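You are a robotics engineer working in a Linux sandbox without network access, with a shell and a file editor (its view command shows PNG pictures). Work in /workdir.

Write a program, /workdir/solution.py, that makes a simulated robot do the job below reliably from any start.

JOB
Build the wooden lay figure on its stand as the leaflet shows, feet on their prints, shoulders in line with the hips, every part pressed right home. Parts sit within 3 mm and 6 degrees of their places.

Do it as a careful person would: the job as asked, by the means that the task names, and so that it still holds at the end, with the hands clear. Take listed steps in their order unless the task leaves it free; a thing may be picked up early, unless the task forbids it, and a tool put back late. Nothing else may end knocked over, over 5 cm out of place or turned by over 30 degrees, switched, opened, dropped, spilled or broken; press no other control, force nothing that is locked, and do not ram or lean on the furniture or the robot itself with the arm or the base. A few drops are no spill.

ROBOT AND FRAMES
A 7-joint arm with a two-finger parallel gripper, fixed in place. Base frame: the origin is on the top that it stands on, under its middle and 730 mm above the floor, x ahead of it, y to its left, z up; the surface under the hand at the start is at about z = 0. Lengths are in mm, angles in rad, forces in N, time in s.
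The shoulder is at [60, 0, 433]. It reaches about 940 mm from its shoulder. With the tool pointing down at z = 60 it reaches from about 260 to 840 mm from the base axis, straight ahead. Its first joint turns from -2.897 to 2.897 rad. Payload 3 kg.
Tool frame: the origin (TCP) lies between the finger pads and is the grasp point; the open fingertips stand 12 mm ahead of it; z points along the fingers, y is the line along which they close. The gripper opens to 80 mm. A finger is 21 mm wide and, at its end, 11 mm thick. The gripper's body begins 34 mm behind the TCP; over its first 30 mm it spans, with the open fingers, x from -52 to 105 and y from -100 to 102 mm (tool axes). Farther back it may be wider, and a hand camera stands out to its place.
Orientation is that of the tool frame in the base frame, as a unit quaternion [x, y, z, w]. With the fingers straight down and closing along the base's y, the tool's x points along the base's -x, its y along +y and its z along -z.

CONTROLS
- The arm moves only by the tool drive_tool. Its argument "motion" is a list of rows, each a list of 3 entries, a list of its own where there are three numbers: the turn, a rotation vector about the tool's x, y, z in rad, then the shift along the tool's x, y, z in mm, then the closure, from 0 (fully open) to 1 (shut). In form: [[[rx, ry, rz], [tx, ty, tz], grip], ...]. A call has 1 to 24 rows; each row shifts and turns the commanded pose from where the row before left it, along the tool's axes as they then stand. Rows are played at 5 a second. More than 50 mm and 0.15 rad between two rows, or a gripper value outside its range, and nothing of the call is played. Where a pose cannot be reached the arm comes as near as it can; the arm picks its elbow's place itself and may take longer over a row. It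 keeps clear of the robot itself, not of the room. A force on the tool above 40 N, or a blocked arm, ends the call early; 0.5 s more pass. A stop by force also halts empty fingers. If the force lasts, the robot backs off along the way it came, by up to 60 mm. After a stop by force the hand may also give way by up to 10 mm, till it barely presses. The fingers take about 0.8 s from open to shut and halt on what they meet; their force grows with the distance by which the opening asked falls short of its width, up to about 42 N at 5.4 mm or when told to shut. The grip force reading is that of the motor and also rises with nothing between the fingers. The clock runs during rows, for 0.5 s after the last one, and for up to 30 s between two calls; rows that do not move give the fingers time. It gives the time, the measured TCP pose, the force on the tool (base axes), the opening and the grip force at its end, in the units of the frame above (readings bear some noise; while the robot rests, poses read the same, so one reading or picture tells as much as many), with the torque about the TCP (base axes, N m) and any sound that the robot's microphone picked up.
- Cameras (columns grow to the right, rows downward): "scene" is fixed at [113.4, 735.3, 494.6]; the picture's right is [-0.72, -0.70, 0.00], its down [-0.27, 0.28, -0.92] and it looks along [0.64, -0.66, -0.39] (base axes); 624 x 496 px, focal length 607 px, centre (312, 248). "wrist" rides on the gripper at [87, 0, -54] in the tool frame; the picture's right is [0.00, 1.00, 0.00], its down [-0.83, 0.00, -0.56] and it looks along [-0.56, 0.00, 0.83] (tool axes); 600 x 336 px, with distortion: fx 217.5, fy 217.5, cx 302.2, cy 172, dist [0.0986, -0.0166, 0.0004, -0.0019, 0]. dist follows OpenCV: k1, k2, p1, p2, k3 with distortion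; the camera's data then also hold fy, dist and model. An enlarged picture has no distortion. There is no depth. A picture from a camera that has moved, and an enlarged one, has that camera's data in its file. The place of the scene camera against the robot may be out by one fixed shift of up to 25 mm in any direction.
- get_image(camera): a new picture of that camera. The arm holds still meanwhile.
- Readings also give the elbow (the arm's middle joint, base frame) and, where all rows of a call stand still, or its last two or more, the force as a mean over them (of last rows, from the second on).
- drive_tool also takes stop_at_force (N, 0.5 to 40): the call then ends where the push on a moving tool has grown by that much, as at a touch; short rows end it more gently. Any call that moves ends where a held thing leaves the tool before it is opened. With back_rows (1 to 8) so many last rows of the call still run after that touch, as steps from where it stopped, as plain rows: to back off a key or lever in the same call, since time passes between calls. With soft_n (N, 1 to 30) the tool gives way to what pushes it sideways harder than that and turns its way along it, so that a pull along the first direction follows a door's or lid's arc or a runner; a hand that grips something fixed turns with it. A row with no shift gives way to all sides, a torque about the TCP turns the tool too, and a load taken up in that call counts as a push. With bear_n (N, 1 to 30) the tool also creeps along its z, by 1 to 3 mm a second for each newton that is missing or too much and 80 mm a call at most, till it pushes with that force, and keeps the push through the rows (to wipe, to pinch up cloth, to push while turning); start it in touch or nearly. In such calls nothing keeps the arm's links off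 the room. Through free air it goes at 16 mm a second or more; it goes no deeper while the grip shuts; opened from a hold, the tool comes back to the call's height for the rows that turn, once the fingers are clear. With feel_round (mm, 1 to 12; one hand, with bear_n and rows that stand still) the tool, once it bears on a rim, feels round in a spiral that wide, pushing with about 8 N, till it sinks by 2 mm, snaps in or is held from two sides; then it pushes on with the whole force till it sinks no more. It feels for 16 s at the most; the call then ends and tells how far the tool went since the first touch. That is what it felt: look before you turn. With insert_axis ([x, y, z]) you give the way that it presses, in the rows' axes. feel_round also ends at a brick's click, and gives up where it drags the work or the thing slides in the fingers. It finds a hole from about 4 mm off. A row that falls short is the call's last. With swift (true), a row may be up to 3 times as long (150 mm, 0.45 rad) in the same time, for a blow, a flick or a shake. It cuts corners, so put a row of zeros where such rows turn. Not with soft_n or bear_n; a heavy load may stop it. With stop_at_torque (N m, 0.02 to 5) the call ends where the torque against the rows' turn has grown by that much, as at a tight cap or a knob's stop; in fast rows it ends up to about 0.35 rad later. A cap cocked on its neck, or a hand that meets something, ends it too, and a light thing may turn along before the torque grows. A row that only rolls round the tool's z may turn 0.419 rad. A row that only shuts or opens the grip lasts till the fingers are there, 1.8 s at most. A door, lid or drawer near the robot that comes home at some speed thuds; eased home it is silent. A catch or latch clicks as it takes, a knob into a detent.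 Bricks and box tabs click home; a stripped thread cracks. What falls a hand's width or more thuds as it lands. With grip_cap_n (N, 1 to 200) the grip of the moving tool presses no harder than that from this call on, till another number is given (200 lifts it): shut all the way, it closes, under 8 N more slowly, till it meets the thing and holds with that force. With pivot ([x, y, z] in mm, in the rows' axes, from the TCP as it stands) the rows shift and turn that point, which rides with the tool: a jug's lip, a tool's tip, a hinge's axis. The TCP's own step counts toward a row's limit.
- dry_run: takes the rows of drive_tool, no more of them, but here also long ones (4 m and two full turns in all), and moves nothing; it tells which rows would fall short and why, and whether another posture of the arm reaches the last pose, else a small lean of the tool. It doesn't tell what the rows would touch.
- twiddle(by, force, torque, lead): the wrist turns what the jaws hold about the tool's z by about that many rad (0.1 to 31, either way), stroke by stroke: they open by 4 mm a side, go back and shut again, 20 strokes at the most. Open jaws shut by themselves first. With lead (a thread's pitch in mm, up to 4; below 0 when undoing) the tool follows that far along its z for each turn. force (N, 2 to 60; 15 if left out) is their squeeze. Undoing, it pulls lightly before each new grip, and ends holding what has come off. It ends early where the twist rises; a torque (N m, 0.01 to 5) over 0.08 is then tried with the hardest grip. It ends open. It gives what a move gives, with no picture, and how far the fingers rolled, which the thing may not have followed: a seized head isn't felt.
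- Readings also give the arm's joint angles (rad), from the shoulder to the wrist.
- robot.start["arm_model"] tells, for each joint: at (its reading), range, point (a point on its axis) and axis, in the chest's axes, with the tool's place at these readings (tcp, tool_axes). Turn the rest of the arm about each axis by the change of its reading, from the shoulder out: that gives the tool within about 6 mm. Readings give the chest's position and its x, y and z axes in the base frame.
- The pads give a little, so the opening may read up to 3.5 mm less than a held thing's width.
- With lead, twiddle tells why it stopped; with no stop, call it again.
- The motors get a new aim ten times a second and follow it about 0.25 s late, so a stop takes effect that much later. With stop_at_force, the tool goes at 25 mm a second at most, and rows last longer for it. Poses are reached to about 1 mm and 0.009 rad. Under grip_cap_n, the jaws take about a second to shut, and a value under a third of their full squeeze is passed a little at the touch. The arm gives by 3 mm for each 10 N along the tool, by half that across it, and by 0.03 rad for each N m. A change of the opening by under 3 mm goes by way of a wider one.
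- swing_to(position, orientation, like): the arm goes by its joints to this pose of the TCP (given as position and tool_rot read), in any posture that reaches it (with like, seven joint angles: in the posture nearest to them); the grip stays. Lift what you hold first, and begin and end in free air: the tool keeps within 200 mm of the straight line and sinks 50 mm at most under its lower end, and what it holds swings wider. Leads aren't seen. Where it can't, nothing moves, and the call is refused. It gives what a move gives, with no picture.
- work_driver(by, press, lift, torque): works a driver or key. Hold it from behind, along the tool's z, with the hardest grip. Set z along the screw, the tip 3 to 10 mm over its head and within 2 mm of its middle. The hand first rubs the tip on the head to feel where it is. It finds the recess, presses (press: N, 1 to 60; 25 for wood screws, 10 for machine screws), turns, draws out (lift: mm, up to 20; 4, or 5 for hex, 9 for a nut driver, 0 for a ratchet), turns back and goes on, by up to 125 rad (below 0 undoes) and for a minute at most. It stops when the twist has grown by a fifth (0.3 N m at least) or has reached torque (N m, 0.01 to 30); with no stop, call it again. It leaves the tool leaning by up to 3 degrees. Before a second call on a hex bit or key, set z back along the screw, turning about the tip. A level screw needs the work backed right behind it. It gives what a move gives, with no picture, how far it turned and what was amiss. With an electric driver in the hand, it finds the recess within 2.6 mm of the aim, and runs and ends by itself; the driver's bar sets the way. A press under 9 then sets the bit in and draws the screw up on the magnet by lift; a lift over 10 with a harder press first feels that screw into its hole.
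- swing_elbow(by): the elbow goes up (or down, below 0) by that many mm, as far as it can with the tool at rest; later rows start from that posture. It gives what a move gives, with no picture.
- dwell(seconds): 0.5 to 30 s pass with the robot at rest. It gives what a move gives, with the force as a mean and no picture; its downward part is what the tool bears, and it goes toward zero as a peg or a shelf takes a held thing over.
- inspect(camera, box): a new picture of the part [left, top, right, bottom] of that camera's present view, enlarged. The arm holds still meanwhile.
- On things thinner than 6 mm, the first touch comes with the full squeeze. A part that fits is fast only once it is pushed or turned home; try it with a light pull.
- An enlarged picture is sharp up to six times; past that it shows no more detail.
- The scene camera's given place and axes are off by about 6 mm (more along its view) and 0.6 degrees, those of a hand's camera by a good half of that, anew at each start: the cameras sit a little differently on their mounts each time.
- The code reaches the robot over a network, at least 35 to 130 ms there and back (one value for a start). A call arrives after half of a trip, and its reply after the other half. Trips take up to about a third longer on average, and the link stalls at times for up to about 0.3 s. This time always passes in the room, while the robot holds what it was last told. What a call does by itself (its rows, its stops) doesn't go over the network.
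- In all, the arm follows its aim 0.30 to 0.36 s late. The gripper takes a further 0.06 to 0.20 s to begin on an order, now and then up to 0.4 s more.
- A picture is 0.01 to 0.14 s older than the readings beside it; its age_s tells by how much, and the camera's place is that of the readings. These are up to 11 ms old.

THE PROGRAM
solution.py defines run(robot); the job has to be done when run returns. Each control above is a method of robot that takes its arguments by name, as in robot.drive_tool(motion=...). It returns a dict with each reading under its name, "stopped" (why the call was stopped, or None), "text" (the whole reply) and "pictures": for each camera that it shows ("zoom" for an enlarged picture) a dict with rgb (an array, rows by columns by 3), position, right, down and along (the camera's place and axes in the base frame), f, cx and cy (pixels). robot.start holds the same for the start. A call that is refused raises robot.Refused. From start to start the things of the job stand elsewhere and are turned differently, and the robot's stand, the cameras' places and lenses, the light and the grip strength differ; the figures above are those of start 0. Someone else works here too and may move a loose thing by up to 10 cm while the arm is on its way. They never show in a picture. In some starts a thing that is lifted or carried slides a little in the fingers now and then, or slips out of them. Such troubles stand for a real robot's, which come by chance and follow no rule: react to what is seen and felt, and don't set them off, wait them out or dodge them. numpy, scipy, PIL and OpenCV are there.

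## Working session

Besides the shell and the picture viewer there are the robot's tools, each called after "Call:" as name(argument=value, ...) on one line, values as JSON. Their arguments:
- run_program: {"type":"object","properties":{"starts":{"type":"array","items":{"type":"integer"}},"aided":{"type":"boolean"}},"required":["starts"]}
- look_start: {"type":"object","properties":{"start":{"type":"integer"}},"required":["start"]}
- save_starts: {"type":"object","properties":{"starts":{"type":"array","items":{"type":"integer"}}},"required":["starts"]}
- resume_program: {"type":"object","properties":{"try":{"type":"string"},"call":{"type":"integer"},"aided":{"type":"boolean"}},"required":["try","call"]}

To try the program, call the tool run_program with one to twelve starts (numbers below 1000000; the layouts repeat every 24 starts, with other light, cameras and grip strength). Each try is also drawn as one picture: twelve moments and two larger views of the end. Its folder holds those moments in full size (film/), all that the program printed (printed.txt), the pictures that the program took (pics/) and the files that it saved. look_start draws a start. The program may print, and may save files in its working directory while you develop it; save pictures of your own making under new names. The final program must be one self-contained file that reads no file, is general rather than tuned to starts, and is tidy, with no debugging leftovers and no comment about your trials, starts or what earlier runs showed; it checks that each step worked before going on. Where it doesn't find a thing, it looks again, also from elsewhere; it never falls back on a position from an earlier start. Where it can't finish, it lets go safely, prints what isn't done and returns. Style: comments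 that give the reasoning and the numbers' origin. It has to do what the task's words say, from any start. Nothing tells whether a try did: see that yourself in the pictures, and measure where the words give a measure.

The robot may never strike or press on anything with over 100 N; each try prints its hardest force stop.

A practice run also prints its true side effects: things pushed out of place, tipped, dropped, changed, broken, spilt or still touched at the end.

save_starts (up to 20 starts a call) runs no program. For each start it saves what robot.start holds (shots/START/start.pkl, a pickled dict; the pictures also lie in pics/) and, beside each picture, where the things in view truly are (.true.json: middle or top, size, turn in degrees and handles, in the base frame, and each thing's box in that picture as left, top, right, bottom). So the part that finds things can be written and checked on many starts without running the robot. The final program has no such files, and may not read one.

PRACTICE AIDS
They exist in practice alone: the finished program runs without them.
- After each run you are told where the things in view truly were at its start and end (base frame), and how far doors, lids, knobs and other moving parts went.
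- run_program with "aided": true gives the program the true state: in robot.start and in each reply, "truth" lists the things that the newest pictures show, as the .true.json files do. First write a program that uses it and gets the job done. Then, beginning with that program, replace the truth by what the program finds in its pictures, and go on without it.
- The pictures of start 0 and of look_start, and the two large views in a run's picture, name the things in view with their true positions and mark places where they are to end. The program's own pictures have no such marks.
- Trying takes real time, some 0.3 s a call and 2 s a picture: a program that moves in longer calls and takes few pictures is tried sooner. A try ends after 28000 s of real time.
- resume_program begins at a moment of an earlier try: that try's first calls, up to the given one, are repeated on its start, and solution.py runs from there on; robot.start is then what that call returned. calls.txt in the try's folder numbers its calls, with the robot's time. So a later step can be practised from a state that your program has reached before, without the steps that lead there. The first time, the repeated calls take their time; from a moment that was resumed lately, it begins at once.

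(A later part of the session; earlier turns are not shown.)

```bash
cd /workdir; for r in 038; do grep -v '^$' runs/$r*/printed.txt | cut -c1-300; ls runs/$r*/pics; done
```

```text
[[  0.95   0.04   0.32 241.1 ]
 [  0.04  -1.     0.   114.4 ]
 [  0.32   0.01  -0.95 104.8 ]
 [  0.     0.     0.     1.  ]] [0.03, -0.1, -0.01]
start [0. 0. 0.] [0. 0. 0.] [-3.6  0.9  1. ] 13.5 arm[250.0, 114.0, 75.0] y-179 t2 arm[328.0, 115.0, 73.0] y0 t2 mat[480.0, 210.0, 59.0] y-180 t0 
relax [-0.2  0.2  0.2] [-0.09 -0.   -0.13] [-0.4 -0.9  0.5] 13.5 arm[249.0, 114.0, 75.0] y-179 t3 arm[328.0, 115.0, 73.0] y0 t2 mat[480.0, 210.0, 59.0] y-180 t0 
lift [-0.5 -0.1  1.4] [ 0.01 -0.34  0.  ] [-1.4 -0.5 -1.3] 13.3 arm[248.0, 114.0, 76.0] y-180 t4 arm[328.0, 115.0, 73.0] y0 t2 mat[480.0, 210.0, 59.0] y-180 t0 stopped in row 4: the force on the tool changed by as much as was asked; the commanded pose now lies on the row's line, as far along as the 
lift [-0.5 -0.1  1.8] [-0.09 -0.34 -0.13] [-1.2 -0.6 -2. ] 13.3 arm[248.0, 114.0, 77.0] y-180 t5 arm[328.0, 115.0, 73.0] y0 t2 mat[480.0, 210.0, 59.0] y-180 t0 stopped in row 4: the force on the tool changed by as much as was asked; the commanded pose now lies on the row's line, as far along as the 
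lift [-0.4  0.1  2.3] [-0.09 -0.34 -0.13] [-1.   0.1 -0.6] 13.3 arm[248.0, 114.0, 77.0] y-180 t5 arm[328.0, 115.0, 73.0] y0 t2 mat[480.0, 210.0, 59.0] y-180 t0 stopped in row 3: the force on the tool changed by as much as was asked; the commanded pose now lies on the row's line, as far along as the 
506_wrist.json
506_wrist.png
507_zoom.json
507_zoom.png
508_scene.json
508_scene.png
510_wrist.json
510_wrist.png
512_wrist.json
512_wrist.png
514_wrist.json
514_wrist.png
516_wrist.json
516_wrist.png
```

```bash
cd /workdir && wc -l src/*.py && cat src/j_job.py
```

```text
   219 src/a_geom.py
   150 src/b_shapes.py
   185 src/c_fit.py
   210 src/d_robot.py
   179 src/e_space.py
    81 src/f_find.py
   213 src/g_parts.py
   342 src/h_world.py
   212 src/i_plan.py
   325 src/j_job.py
  2116 total


# ---------------------------------------------------------------------------
# The job.
# ---------------------------------------------------------------------------
IN_HAND = (3, 0.7, 3, 0.06, 0.15, 0.06)  # the pads centre a part, but it may slide and swivel between them
EASY, HARD, DESPERATE = 4.0, 7.0, 13.0  # limits for a Move's cost
FIRM = 6.0  # N: twice what latches a joint
UNLATCHED = ("pelvis", "arm")  # these only rest in their places; all other joints latch with a snap
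MOST_SETBACKS, MOST_PARKINGS, MOST_RESEATINGS = 25, 3, 2  # in all, for each kind of part, and for each place


class Builder:
    def __init__(self, controls):
        self.robot = Robot(controls)
        self.world = World(self.robot)
        self.move = None  # the one by which the held part was taken
        self.calibrated = self.surveyed = self.looked_ahead = self.finished = False
        self.setbacks = self.setbacks_at_grip = 0
        self.parked, self.reseated = Counter(), Counter()

    def work(self):
        while not self.finished and self.setbacks < MOST_SETBACKS:
            try:
                self.advance()
            except (Trouble, self.robot.controls.Refused) as trouble:
                print(f"Setback: {trouble}.")
                self.setbacks, self.surveyed = self.setbacks + 1, False

    def advance(self):
        """Do the next thing that the state of the work calls for."""
        world = self.world
        if self.robot.opening < 1.5:  # even a pin reads 3 mm
            world.held = None
        if not self.calibrated:
            world.find_stand()
            world.calibrate_wrist()
            self.calibrated = True
        elif not self.surveyed:
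            if world.leaflet is None:
                world.find_leaflet()
            world.survey()
            if not world.scene_aligned:
                world.align_scene()
            self.surveyed = True
        elif world.held:
            self.deliver()
        elif self.can_mend():
            self.reseat(*world.amiss)
        elif world.due()[0]:
            self.fetch(self.clear_ahead() or self.choose())
        else:
            self.look_over()

    def can_mend(self):
        return self.world.amiss and self.reseated[self.world.amiss[1].tobytes()] < MOST_RESEATINGS

    def open_joints(self):
        """How many of the figure's joints have not been heard to latch, or have been heard to come loose."""
        return sum(kind not in UNLATCHED for kind, _ in self.world.built) - self.robot.latched

    def look_over(self):
        """The last check. Joints that are open are latched by a push on the head, which passes through them all."""
        world = self.world
        world.review()
        if world.due()[0]:
            raise Trouble(f"the {world.due()[0]} has come off")
        if not self.can_mend() and self.open_joints() > 0:
            kind, (home,) = STEPS[-1]
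            world.amiss = Part(kind, world.stand @ home), home
        self.finished = not self.can_mend()

    def clear_ahead(self):
        """A move that brings forward a part which the finished figure would put out of reach, or None."""
        world, later = self.world, copy(self.world)
        if self.looked_ahead or world.due()[0] in ("foot", "shin"):  # so far the figure is lower than a loose thigh
            return None
        for kind, homes in STEPS:
            parts = [part for part in later.loose if part.kind == kind]
            for part in parts if kind != world.due()[0] and not self.parked[kind] else []:
                if parking(later, part, EASY).cost == np.inf and (move := parking(world, part, EASY)).cost < np.inf:
                    return move
            if parts:
                later.built = later.built + [(kind, home) for home in homes]
                later.loose = [part for part in later.loose if part.kind != kind]
        self.looked_ahead = True
        return None

    def choose(self):
        """The next move toward the leaflet's next step."""
        world, kind = self.world, self.world.due()[0]
        parts, may_park = [part for part in world.loose if part.kind == kind], self.parked[kind] < MOST_PARKINGS
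        if not parts:
            raise Trouble(f"no {kind} is to be seen")
        # The harder of a pair goes first, so that it has the choice of places.
        for direct in sorted((homing(world, part, HARD) for part in parts), key=lambda move: -move.cost):
            if direct.cost > EASY and may_park:  # laid down in the open, it may be taken in a better way
                limit = min(direct.cost - 1.5, HARD)
                move = parking(world, direct.part, limit)
                if move.cost < limit and (direct.cost == np.inf or homing(*after(world, move), limit).cost < limit):
                    return move
            if direct.cost < np.inf:
                return direct
        neighbours = [other for other in world.loose if other.kind != kind and not self.parked[other.kind]
                      and any(norm(other.middle() - part.middle()) < 70 + part.shape.radius for part in parts)]
        for plan, candidates, limit in ((parking, neighbours, HARD), (parking, parts * may_park, DESPERATE),
                                        (homing, parts, DESPERATE)):
            for part in candidates:
                if (move := plan(world, part, limit)).cost < np.inf:
                    return move
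        raise Trouble(f"the {kind} can't be gripped")

    def grip(self, move):
        world, robot, part, take = self.world, self.robot, move.part, move.take
        space = world.space()
        world.step_clear(space)
        robot.open_to(take.opening)
        world.shunned.append(take.tool)  # till it has worked
        world.travel(space, *take.empty)
        world.check_parts()
        robot.feel_to(shift(*25 * unit((take.empty[0] - take.tool)[:3, 3])) @ take.tool, 10)
        tool = world.refit(part).pose @ inv(part.pose) @ take.tool
        robot.feel_to(tool)
        robot.settle(tool, move.contact, 0.7)
        robot.open_to(0)
        if not max(move.width - 5, 1.5) < robot.opening < take.opening - 6:
            found = robot.opening
            robot.open_to(take.opening)
            raise Trouble(f"the fingers closed to {found} mm on a {part.kind} of {move.width} mm")
        world.shunned.pop()
        world.loose.remove(part)
        world.held = Part(part.kind, inv(move.final), IN_HAND, move.contact)
        self.move, self.setbacks_at_grip = move, self.setbacks

    def fetch(self, move):
        self.grip(move)
        self.robot.feel_to(shift(0, 0, move.take.lift) @ self.robot.tool, 3)
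        self.robot.feel_to(move.take.laden[0], 10)

    def measure(self, at_figure=False):
        """Find how the part sits in the fingers; at the figure, also where that stands as the cameras see it."""
        world, robot, held, pinch = self.world, self.robot, self.world.held, self.move.contact
        views = world.close_views(apply(robot.tool, held.middle()) - 8 * EZ * at_figure,
                                  held.shape.radius + (28 if at_figure else 15))
        others = world.fixtures() + world.loose

        def fitted(start, searches):
            part = Part(held.kind, start, IN_HAND, pinch)
            fit([part], views, searches, others, SCENE_SLACK)
            return part

        part = fitted(held.pose, (3, 1.5, 0.8))
        if part.support < max(0.6, held.support - 0.1):  # it may have slid, rolled or swivelled: search, then refine
            for scatter in np.repeat([1.7, 0.6], [70, 15]):
                nudge = shift(*pinch) @ step(scatter * world.chance.normal(0, IN_HAND) * [1, 0, 1, 1, 1, 0.5])
                other = fitted(nudge @ shift(*-pinch) @ (held if scatter > 1 else part).pose, (4, 2, 0.8))
                part = other if other.support > part.support + 0.02 else part
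        if at_figure:
            figure = world.figure((2, 2, 0.5, 0.002, 0.002, 0.01))
            fit([part, figure], views, (4, 2, 1.2, 0.7), world.surroundings() + world.loose, SCENE_SLACK)
            self.figure_support = figure.support, figure.seen
            if figure.support > 0.35:
                world.stand = levelled(figure.pose)
            elif figure.seen > 25:
                raise Trouble("the figure isn't where it was")
        if part.support < 0.45:
            raise Trouble(f"the {held.kind} can't be made out in the fingers")
        world.held = part

    def deliver(self):
        """Mount the held part if it is due and the grip allows. After two setbacks with it, a fresh grip is best."""
        world = self.world
        world.step_clear(world.space())
        if self.setbacks < self.setbacks_at_grip + 2:
            self.measure()
            stop = world.held.kind == world.due()[0] and homes_of(world, world.held).stop(
                inv(world.held.pose), self.move.width, limit=HARD)
            if stop:
                return self.mount(stop)
        return self.set_down()

    def tool_over(self, seat, height):
        """The tool's pose with the held part at that height over a seat on the stand."""
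        return self.world.stand @ shift(0, 0, height) @ seat @ inv(self.world.held.pose)

    def height_over(self, seat):
        return (inv(self.world.stand @ seat) @ self.robot.tool @ self.world.held.pose)[2, 3]

    def hover(self, seat, height):
        """Bring the part over its seat, till pictures of both show it within 0.6 mm: a third of what a pin catches."""
        robot = self.robot
        robot.feel_to(self.tool_over(seat, height + 2))
        for _ in range(3):
            self.measure(at_figure=True)
            mouth, goal = self.world.held.pose[:3, 3], self.tool_over(seat, height)
            miss = apply(goal, mouth) - apply(robot.tool, mouth)
            if norm(miss[:2]) < 0.6 and norm(rotvec(inv(goal) @ robot.tool)) < 0.03:
                return
            robot.feel_to(goal, 3)
            robot.settle(goal, mouth)
            if norm(miss[:2]) < 1.5:
                return

    def press(self, seat, aside=(0, 0, 0)):
        """Push the part down on its seat; True if it snapped home.

        On top of its pin it gets 4 N only, and on a tight stretch of the way up to 24 N. Once home it gets enough to
        latch the joints below it too, if any are open; but an arm hangs beside the fingers, and would turn in them.
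        """
        robot, kind, before = self.robot, self.world.held.kind, self.robot.latched
        robot.drive(shift(*aside) @ self.tool_over(seat, -1), 1.2, stop_at_force=5)
        for _ in range(14):
            above = self.height_over(seat)
            harder = kind == "head" or kind != "arm" and self.open_joints() + (kind not in UNLATCHED) > 0
            wanted = 4 if above > 7 else 24 if above > 2 else 2 * FIRM if harder else FIRM
            self.trace(above)
            if robot.force[2] > wanted:
                break
            robot.bear(wanted + 1)
        robot.bear(4)
        return robot.latched > before and above < 2.5

    def trace(self, above):
        pass

    def mount(self, stop):
        world, robot, kind = self.world, self.robot, self.world.held.kind
        seat = inv(world.stand) @ stop.place
        world.travel(world.space(), *stop.laden)
        self.measure()
        for aside in np.r_[np.zeros((2, 3)), ring(1.6, 1.6, 0, 5)]:  # twice as aimed, then round about
            self.hover(seat, stop.lift)
            if self.press(seat, aside):
                break
            if self.height_over(seat) < 7:  # without a snap, it may only have slid up between the fingers
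                self.measure(at_figure=True)
                if self.height_over(seat) < 7:
                    break
            robot.drive(self.tool_over(seat, stop.lift), 2)
        else:
            world.shunned.append(stop.tool)
            raise Trouble(f"the {kind} didn't go home")
        self.leave_on(min(world.due()[1], key=lambda home: norm((home - seat)[:3, 3])), stop)

    def reseat(self, part, home):
        """Grip a part of the figure that isn't quite home, turn it into line and press it down again."""
        world, robot = self.world, self.robot
        self.reseated[home.tobytes()] += 1
        whole, world.built = world.built, [entry for entry in world.built if entry[1] is not home]
        site = Site(world, part, part.twins(24), lift=0)
        move = Move(part, site, site, HARD)
        try:
            if move.cost < np.inf:
                world.loose.append(part)
                self.grip(move)
                now = inv(world.stand) @ robot.tool @ world.held.pose
                seat = min(Part(part.kind, home).twins(360), key=lambda seat: norm((seat - now)[:3, :3].ravel()))
                self.press(seat)
                self.leave_on(home, move.take)
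        finally:  # whatever happens, the hand must not pull at the figure
            if world.held:
                self.let_go(move.take)
            if part in world.loose:
                world.loose.remove(part)
            if move.cost == np.inf:
                world.built = whole

    def let_go(self, stop):
        self.world.held = None
        self.robot.open_to(stop.opening)
        self.robot.feel_to(shift(*(stop.empty[0] - stop.tool)[:3, 3]) @ self.robot.tool, 8)

    def leave_on(self, home, stop):
        """Let go of the part on the figure, and see that it stays in its place."""
        world, kind, count = self.world, self.world.held.kind, len(self.world.built)
        world.built.append((kind, home))
        self.let_go(stop)
        shape = SHAPES[kind]
        world.judge(world.close_views(apply(world.stand @ home, shape.centre), shape.radius + 25), count)
        if len(world.built) == count:
            raise Trouble(f"the {kind} didn't stay in its place")
        if world.amiss:
            world.review()

    def set_down(self):
        """Leave the held part on a free spot or, failing that, where it came from."""
        world, robot, held = self.world, self.robot, self.world.held
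        stop = parking_for(world, held).stop(inv(held.pose), self.move.width) or self.move.take
        world.travel(world.space(), *stop.laden)
        # It may have slid since it was last seen, so the whole way down is felt.
        robot.drive(shift(0, 0, stop.lift) @ stop.tool, 5, stop_at_force=4)
        if not robot.stopped:
            robot.drive(shift(0, 0, -1.5) @ stop.tool, 1.5, stop_at_force=4)
        world.loose.append(Part(held.kind, stop.place))
        self.parked[held.kind] += 1
        self.surveyed = stop.place[2, 2] > 0.99  # if it isn't standing, it may roll or topple
        self.let_go(stop)

    def stand_down(self):
        """Leave nothing in the hand and the hand clear, and tell what isn't done."""
        world, robot = self.world, self.robot
        if world.held:
            try:
                self.set_down()
            except (Trouble, robot.controls.Refused):  # lower it onto whatever lies below
                robot.drive(shift(0, 0, -robot.tool[2, 3]) @ robot.tool, 5, stop_at_force=3)
                world.held = None
                robot.open_to(min(robot.opening + 12, FULLY_OPEN))
        if world.bench is not None:
            with suppress(Trouble, robot.controls.Refused):
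                world.look_round(apply(world.stand, [150 * EZ]), 400, 1, on_table=False)  # well back from the figure
        if world.wanted():
            print(f"Not done: {', '.join(world.wanted())} not on the figure.")
        elif world.amiss:
            print(f"Not done: the {world.amiss[0].kind} may not be right home.")
        else:
            print("The figure is built." if self.finished else "Not done: the figure could not be checked.")


def run(robot):
    builder = Builder(robot)
    try:
        builder.work()
    finally:
        builder.stand_down()
```

```bash
cd /workdir && cat src/h_world.py
```

```text
# ---------------------------------------------------------------------------
# What stands where, and how to go and look.
# ---------------------------------------------------------------------------
SCENE_SLACK = {"scene": (1.0, 1.0, 1.0, 1e-3, 1e-3, 1e-3)}  # how far the two cameras may disagree


@cache
def figure_shape(built):
    lofts = [(apply(np.frombuffer(place).reshape(4, 4), rings), stuff)
             for kind, place in built for rings, stuff in SHAPES[kind].lofts]
    return Shape(PRINTS.lofts + DISC.lofts + lofts)


class World:
    def __init__(self, robot):
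        self.robot, self.chance = robot, np.random.default_rng(0)
        self.bench = self.stand = self.leaflet = self.held = None
        self.table = np.array([MAT_LOW - 400, MAT_HIGH + 40.0])  # in the bench's frame, till its edges are seen
        self.built = []    # (kind, home on the stand) of the parts that are on the figure
        self.amiss = None  # (part, home) for one of them that isn't quite home
        self.loose, self.strays, self.scene_aligned = None, [], False
        self.shunned = []  # tool poses at which something went wrong

    def fixtures(self):
        """All but the loose parts, as bodies."""
        return self.surroundings() + [Body(shape, self.stand, FIXED) for shape in (DISC, PRINTS)] + [
            Part(kind, self.stand @ home) for kind, home in self.built]

    def surroundings(self):
        things = ((RACK, self.bench), (PLATE, np.eye(4)), (COLUMNS, np.eye(4)), (LEAFLET, self.leaflet))
        return [Body(shape, where, FIXED) for shape, where in things if where is not None]

    def in_hand(self):
        return [self.held] if self.held else []

    def floor(self, points):
        """The level of the disc, the mat or the table under points in the bench's frame."""
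        on_disc = norm((points - apply(inv(self.bench), self.stand[:3, 3]))[..., :2]) < 57
        return np.where(on_disc, 0, np.where(on_mat(points), MAT_LEVEL, TABLE_LEVEL))

    def space(self, without=()):
        # Big things are sampled more coarsely and get a margin for that. From its columns the robot keeps 20 mm.
        margins = {DISC: 1.0, RACK: 1.0, PLATE: 3.0, COLUMNS: 19.0, LEAFLET: 7.0}
        bodies = [b for b in self.fixtures() + (self.loose or []) if b not in without]
        clouds = [(apply(b.pose, b.shape.skin), margins.get(b.shape, 0.0)) for b in bodies]
        clouds += [(apply(self.bench, np.r_[MAT_RIM, STUDS.skin]), -1.0)] + [(points, 2.0) for points in self.strays]
        if self.leaflet is None:  # it may stand anywhere behind the mat
            wall = apply(LEAFLET_LEAN, grid(np.arange(-500, 501, 12), [0], np.arange(0, 310, 12)))
            clouds.append((apply(self.bench, wall + [0, MAT_LOW[1] - 5, TABLE_LEVEL]), 7.0))
        if self.loose is None:  # so may the parts, up to the height of the arms on their rack
            lid = grid(np.arange(-420, 421, 14), np.arange(-260, 261, 14), [RACK_TOP[2, 3] + 10])
            clouds.append((apply(self.bench, lid), 7.0))
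        # The room is unknown beyond the leaflet's back and the table's far end: keep out of there.
        heights = np.arange(0, 600, 20)
        fence = np.r_[grid(np.arange(-500, 501, 20), [MAT_LOW[1] - 270], heights),
                      grid([MAT_HIGH[0] + 170], np.arange(-420, 301, 20), heights)]
        return Space(self.robot.kinematics, self.bench, clouds + [(apply(self.bench, fence), 10.0)])

    def load(self):
        return None if self.held is None else apply(self.held.pose, self.held.shape.sparse_skin)

    def step_clear(self, space, first=None):
        """Move straight out into the open, unless the hand is there already."""
        robot = self.robot
        if not space.in_the_open(robot.tool, robot.opening, self.load(), slack=4):
            out = space.way_out(robot.tool, robot.q, robot.opening, self.load(), first)
            goal = out[0] if out else shift(*(40 * unit(EZ - robot.tool[:3, 2]))) @ robot.tool
            if not robot.drive(goal, 10):
                raise Trouble(f"the way out was stopped ({robot.stopped})")

    def travel(self, space, goal, q):
        robot = self.robot
        self.step_clear(space)
        stops = space.route(robot.q, q, robot.opening, self.load())
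        if stops is None:
            raise Trouble("there is no clear way for the arm")
        for stop in stops:
            if self.held:
                robot.glide(stop)
            elif stop is not stops[-1]:
                robot.swing_joints(stop)
        robot.swing(goal, q)

    def viewpoints(self, space, targets, distance, blockers):
        """Random clear poses that aim the wrist camera at a target: (pose, posture, cost, targets in sight)."""
        robot, count = self.robot, 320
        aims = targets[self.chance.integers(len(targets), size=count)]
        # Far out the tool has to lean outward, and close in toward the base, to be within reach.
        outward = np.cross(unit(aims * [1, 1, 0]), EZ) * np.interp(norm(aims[:, :2]), [200, 400, 700, 900],
                                                                   [-0.4, 0, 0, 0.5])[:, None]
        lean = outward + self.chance.normal(0, [0.25, 0.25, 0], (count, 3))
        tools = turn(lean) @ turn(np.outer(self.chance.uniform(0, 2 * np.pi, count), EZ)) @ DOWN
        sights = unit(self.chance.uniform([-0.4, -0.45, 1], [0.4, 0.25, 1], (count, 3)))  # above the fingers
        reach = apply(robot.mount, sights * distance * self.chance.uniform(0.9, 1.25, (count, 1)))
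        tools[:, :3, 3] = aims - (tools[:, :3, :3] @ reach[..., None])[..., 0]
        postures, strain = robot.kinematics.solve(tools)
        found = []
        for k in np.flatnonzero(np.isfinite(strain) & (space.link_gaps(postures) > ROOMY + 5)):
            if not space.in_the_open(tools[k], robot.opening, self.load(), slack=-3):
                continue
            view = View("wrist", robot.lenses["wrist"], tools[k] @ robot.mount, tools[k], robot.opening)
            seen = view.shows(view.project(targets), 12)
            held = [(part.shape, part.place_in(view)) for part in self.in_hand()]
            seen[seen] = ~hidden(view, targets[seen], hand_blockers(view) + held + blockers)
            found.append((tools[k], postures[k], strain[k] + norm(lean[k]), seen))
        return found

    def look_round(self, targets, distance, count, half=None, on_table=True, calibrating=False):
        """Pictures of the targets from `count` places, chosen to tell the most about where they are."""
        robot, space = self.robot, self.space()
        self.step_clear(space)
        blockers = [(b.shape, b.pose) for b in self.fixtures() + (self.loose or [])]
        options = []
        for tool, q, cost, seen in self.viewpoints(space, targets, distance, blockers):
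            eye = tool @ robot.mount
            rays = targets - eye[:3, 3]
            if on_table:  # against the wooden floor a part hardly shows
                worth = seen * np.where(self.over_table(eye[:3, 3], rays), 1, 0.15)
            else:
                worth = seen * 1.0
            # How the picture of each target moves with the target, and with the camera on its mount.
            across = (np.eye(3) - unit(rays)[:, None] * unit(rays)[..., None]) * (
                worth * distance / norm(rays))[:, None, None]
            if calibrating:
                turning = np.cross(rays[:, None], eye[:3, :3].T).swapaxes(1, 2) / distance
                across = np.concatenate([across, across @ eye[:3, :3], across @ turning], 2)
            options.append((tool, q, cost, across.swapaxes(1, 2) @ across))
        chosen, known = [], 0.02 * np.eye(9 if calibrating else 3)
        for _ in range(min(count, len(options))):
            visited = [robot.q] + [option[1] for option in chosen]
            gains = [np.linalg.slogdet(known + info)[1].mean() - 0.1 * cost - 0.03 * abs(q - visited).max(1).min()
                     for _, q, cost, info in options]
            chosen.append(options.pop(int(np.argmax(gains))))
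            known = known + chosen[-1][3]
        views = []
        while chosen:
            tool, q, _, _ = chosen.pop(int(np.argmin([abs(option[1] - robot.q).sum() for option in chosen])))
            try:
                self.travel(space, tool, q)
            except Trouble:
                if robot.stopped:
                    raise
                continue  # the other pictures will have to do
            views.append(robot.look(None if half is None else targets.mean(0), half))
        if not views:
            raise Trouble("there is no place to look from")
        return views

    def over_table(self, eye, rays):
        """Which rays end on the table."""
        ends = eye + rays * (self.bench[2, 3] + TABLE_LEVEL - eye[2]) / np.minimum(rays[..., 2:], -1e-3)
        local = apply(inv(self.bench), ends)[..., :2]
        return ((local > self.table[0]) & (local < self.table[1])).all(-1)

    def figure(self, doubt, count=None):
        """The stand and the first `count` of the parts built on it, as one body."""
        built = tuple((kind, home.tobytes()) for kind, home in self.built[:count])
        return Body(figure_shape(built), self.stand, doubt)

    def find_stand(self):
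        """Look for the stand from where the hand is; failing that, from higher up and facing other ways."""
        robot = self.robot
        for roll in (None, None, -0.8, -2.4, 0.8, -3.3, 1.8):
            if roll is not None:
                robot.swing_joints(np.r_[robot.q[:6], roll])
            middle = spot_stand(robot.look(), robot.tool[:3, 3], 650)
            if middle is not None:
                views = [robot.look(middle, 75)]
                disc = best_fit(DISC, [shift(*middle)], views, (12, 6, 3), FLAT)
                stand = best_fit(PRINTS, [shift(*disc.pose[:3, 3]) @ turn(a * EZ) for a in circle(18)], views,
                                 (4, 2, 1), (2, 2, *FLAT[2:]))
                if stand.support > 0.45:
                    self.bench = self.stand = stand.pose
                    return
            if robot.tool[2, 3] < 400:
                robot.drive(shift(0, 0, 420 - robot.tool[2, 3]) @ robot.tool, 40)
        raise Trouble("the stand is nowhere to be seen")

    def calibrate_wrist(self):
        """Find the camera's true place on the hand from pictures of the stand's prints."""
        views = self.look_round(self.bench[None, :3, 3] + [0, 0, 10], 205, 6, half=55, calibrating=True)
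        stand = self.figure((8, 8, 2, 0.003, 0.003, 0.05))
        first = fit([stand], views, (9, 5), cameras={"wrist": (4, 4, 4, 0.01, 0.01, 0.01)})["wrist"]
        stand.shape = PRINTS
        second = fit([stand], views, (3, 1.5, 0.8, 0.5), cameras={"wrist": (3, 3, 3, 0.01, 0.01, 0.01)})["wrist"]
        if stand.support < 0.55:
            raise Trouble("the stand's prints don't fit the pictures")
        self.robot.mount = self.robot.mount @ first @ second
        self.bench = self.stand = levelled(stand.pose)

    def find_leaflet(self):
        wall = apply(LEAFLET_LEAN, grid(np.arange(-320, 321, 80), [0], [50, 220])) + [0, MAT_LOW[1] - 45, TABLE_LEVEL]
        self.leaflet = find_leaflet(self.look_round(apply(self.bench, wall), 380, 3, on_table=False), self.bench)

    def wanted(self):
        """The kinds of the parts that should be lying about."""
        kinds = [kind for kind, homes in STEPS for _ in homes]
        for kind in [kind for kind, _ in self.built] + [part.kind for part in self.in_hand()]:
            kinds.remove(kind)
        return kinds

    def survey(self):
        """Find all the loose parts: from all round, then from nearby where in doubt."""
        for reach in (45, 160):  # how far beyond the mat to search
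            low, high = np.maximum(MAT_LOW - reach, self.table[0]), np.minimum(MAT_HIGH + reach, self.table[1])
            targets = apply(self.bench, grid(*map(np.arange, low, high, (40, 40)), [TABLE_LEVEL + 20]))
            covered = [b.shape.inside(apply(inv(b.pose), targets), 5) for b in self.fixtures()]
            views = self.look_round(targets[~np.any(covered, 0)], 280, 10)
            self.check_bench(views)
            self.table = table_edges(views, self.bench)
            if self.built:
                views += self.review()
            region = np.r_[low - 60, TABLE_LEVEL - 3], np.r_[high + 60, RACK_TOP[2, 3]]
            self.identify(views, region)
            doubts = [part.middle() for part in self.loose if not part.sure]
            if len(self.loose) < len(self.wanted()):
                doubts += [points.mean(0) for points in self.strays[:4]]
            for point in doubts:
                views += self.look_round(point[None], 200, 3, half=60)
            if doubts:
                self.identify(views, region)
            if len(self.loose) == len(self.wanted()):
                return

    def identify(self, views, region):
        (kind, homes), wanted = self.due(), self.wanted()
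        expected = [part for part in self.loose or [] if part.sure and part.kind != "arm"]
        expected += [Part("arm", self.bench @ slot) for slot in RACK_SLOTS]
        expected += [Part(kind, self.stand @ home @ shift(0, 0, 2)) for home in homes]  # it may have fallen onto its pin
        self.loose, self.strays = Finder(views, self).find(wanted, [p for p in expected if p.kind in wanted], *region)
        for part, home in itertools.product(list(self.loose), homes):
            if part.kind == kind and self.is_on(part, home):
                self.loose.remove(part)
                self.built.append((kind, home))
                self.amiss = part, home

    def is_on(self, part, home):
        """Whether at least 3 mm of the pin or peg is in its hole."""
        local = inv(self.stand @ home) @ part.pose
        return norm(local[:2, 3]) < 3 and -3 < local[2, 3] < PIN_LENGTH - 3 and local[2, 2] > 0.95

    def check_bench(self, views):
        """The bench and the stand are loose too: measure them anew, and search for the stand if it has gone."""
        others = self.surroundings() + self.in_hand()
        figure = self.figure(FLAT)
        fit([figure], views, (8, 4, 2), others)
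        for view in views:
            middle = spot_stand(view, self.stand[:3, 3], 130) if figure.support < 0.55 else None
            if middle is not None:
                starts = [shift(*middle[:2], self.stand[2, 3]) @ turn(a * EZ) @ turn(heading(self.stand) * EZ)
                          for a in np.linspace(-1.3, 1.3, 7)]
                figure = best_fit(figure.shape, [figure.pose] + starts, nearest_views(views, middle, 5),
                                  (10, 5, 3, 2), FLAT, others)
        if figure.support < 0.35:
            raise Trouble("the stand isn't to be seen")
        carried = figure.pose @ inv(self.stand) @ self.bench
        bench = best_fit(Shape(MAT.lofts + RACK.lofts, gap=2), [self.bench, carried], views, (10, 5, 2.5), FLAT)
        self.stand = levelled(figure.pose)
        if bench.support > 0.45:
            self.bench = levelled(bench.pose)

    def review(self):
        """Look the whole figure over and judge each of its parts. Returns the wrist camera's views."""
        top = max(home[2, 3] + HEIGHT.get(kind, 0) for kind, home in self.built)
        targets = apply(self.stand, np.concatenate([ring(35, 35, z, 6) for z in np.linspace(10, top, 4)]))
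        views = self.look_round(targets, 200 + top / 4, 3, half=top / 2 + 45, on_table=False)
        heights = np.arange(35, top + 35, 90) if self.scene_aligned else []
        sides = [self.robot.look(apply(self.stand, z * EZ), 58, "scene") for z in heights]
        self.judge(views + sides, 0)
        if self.amiss:  # make sure from nearer, before handling the figure again
            part, home = self.amiss
            near = self.look_round(part.middle() + ring(30, 30, 0, 6), 190, 3, part.shape.radius + 25, on_table=False)
            self.judge(views + sides + near, 0)
            if self.amiss and self.amiss[1] is not home:
                self.amiss = None
        return views

    def judge(self, views, first):
        """Fit the built parts from the `first` on, each by itself. Strike off those that are gone; note one amiss."""
        base, entries = self.figure((1.5, 1.5, 0.7, 0.002, 0.002, 0.01), first), self.built[first:]
        parts = [Part(kind, self.stand @ home, (1.5, 1.5, 3, 0.02, 0.02, 0.1 if kind in LOOKALIKES else 1e-4))
                 for kind, home in entries]
        fit([base] + parts, views, (5, 2.5, 1.5, 1), self.surroundings() + self.loose + self.in_hand(), SCENE_SLACK)
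        self.built, self.amiss = self.built[:first], None
        for part, (kind, home) in zip(parts, entries):
            # A part that is hard to make out must still be there if it bears one that is plain to see.
            bears = kind != "arm" and any(other.support > 0.5 and place[2, 3] > home[2, 3] and abs(place - home)[0, 3] < 20
                                          for other, (_, place) in zip(parts, entries))
            if part.support > 0.35 or part.seen < 25 or bears:
                self.built.append((kind, home))
                off = unstep(inv(base.pose @ home) @ part.pose)
                # Three quarters of the job's 3 mm and 6 degrees; the rest is left for the measurement's error.
                if not self.amiss and part.support > 0.45 and (norm(off[:3]) > 2.25 or norm(off[3:]) > np.radians(4.5)):
                    self.amiss = part, home
        return parts, base

    def align_scene(self):
        """Find the scene camera's true place from the things that the wrist camera has measured."""
        robot = self.robot
        views = [robot.look(camera="scene"), robot.look(self.stand[:3, 3], 170, "scene")]
        things = [self.figure(FIXED), Body(MAT, self.bench, FIXED), Body(RACK, self.bench, FIXED)]
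        things += [Part(part.kind, part.pose, (0.4, 0.4, 0.4, 1e-5, 1e-5, 1e-5)) for part in self.loose if part.sure]
        slide = slide_onto(views[1], things, 55)  # 25 mm, 6 mm more and 0.6 degrees, the last two taken twice
        for view in views:
            view.eye = shift(*-slide) @ view.eye
        fit(things, views, (9, 6, 4, 2.5, 1.5), cameras={"scene": (25, 25, 25, 0.015, 0.015, 0.015)})
        self.scene_aligned = np.median([thing.support for thing in things if thing.seen > 20] or [0]) > 0.45
        if self.scene_aligned:
            robot.scene_eye = views[0].eye

    def close_views(self, point, half):
        """Enlarged pictures from where the hand is, and from the side if the scene camera can be trusted."""
        cameras = ["wrist", "scene"] if self.scene_aligned else ["wrist"]
        return [self.robot.look(point, half, camera) for camera in cameras]

    def check_parts(self):
        """Someone may have moved a part: its outline then frames the bare mat."""
        view = self.robot.look()
        wood = evidence(view, self)
        for part in self.loose:
            inside = wood[view.draw(part.shape, part.pose, (LIGHT, DARK)) > 0]
            if inside.sum() < -0.4 * len(inside) - 15:
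                raise Trouble(f"a {part.kind} is no longer where it was")

    def refit(self, part):
        """A resting part, measured again from close by."""
        seen = Part(part.kind, part.pose, (3, 3, 0.5, 0.03, 0.03, 0.1))
        others = self.fixtures() + [other for other in self.loose if other is not part]
        fit([seen], [self.robot.look(part.middle(), part.shape.radius + 15)], (3, 1.5, 0.8), others)
        if seen.support < 0.4 or not seen.like(part, 3.5):
            raise Trouble(f"the {part.kind} isn't as it was seen")
        return seen

    def due(self):
        """The kind of part that the leaflet asks for next, and its free places."""
        for kind, homes in STEPS:
            free = [home for home in homes if not any(home is taken for _, taken in self.built)]
            if free:
                return kind, free
        return None, []
```

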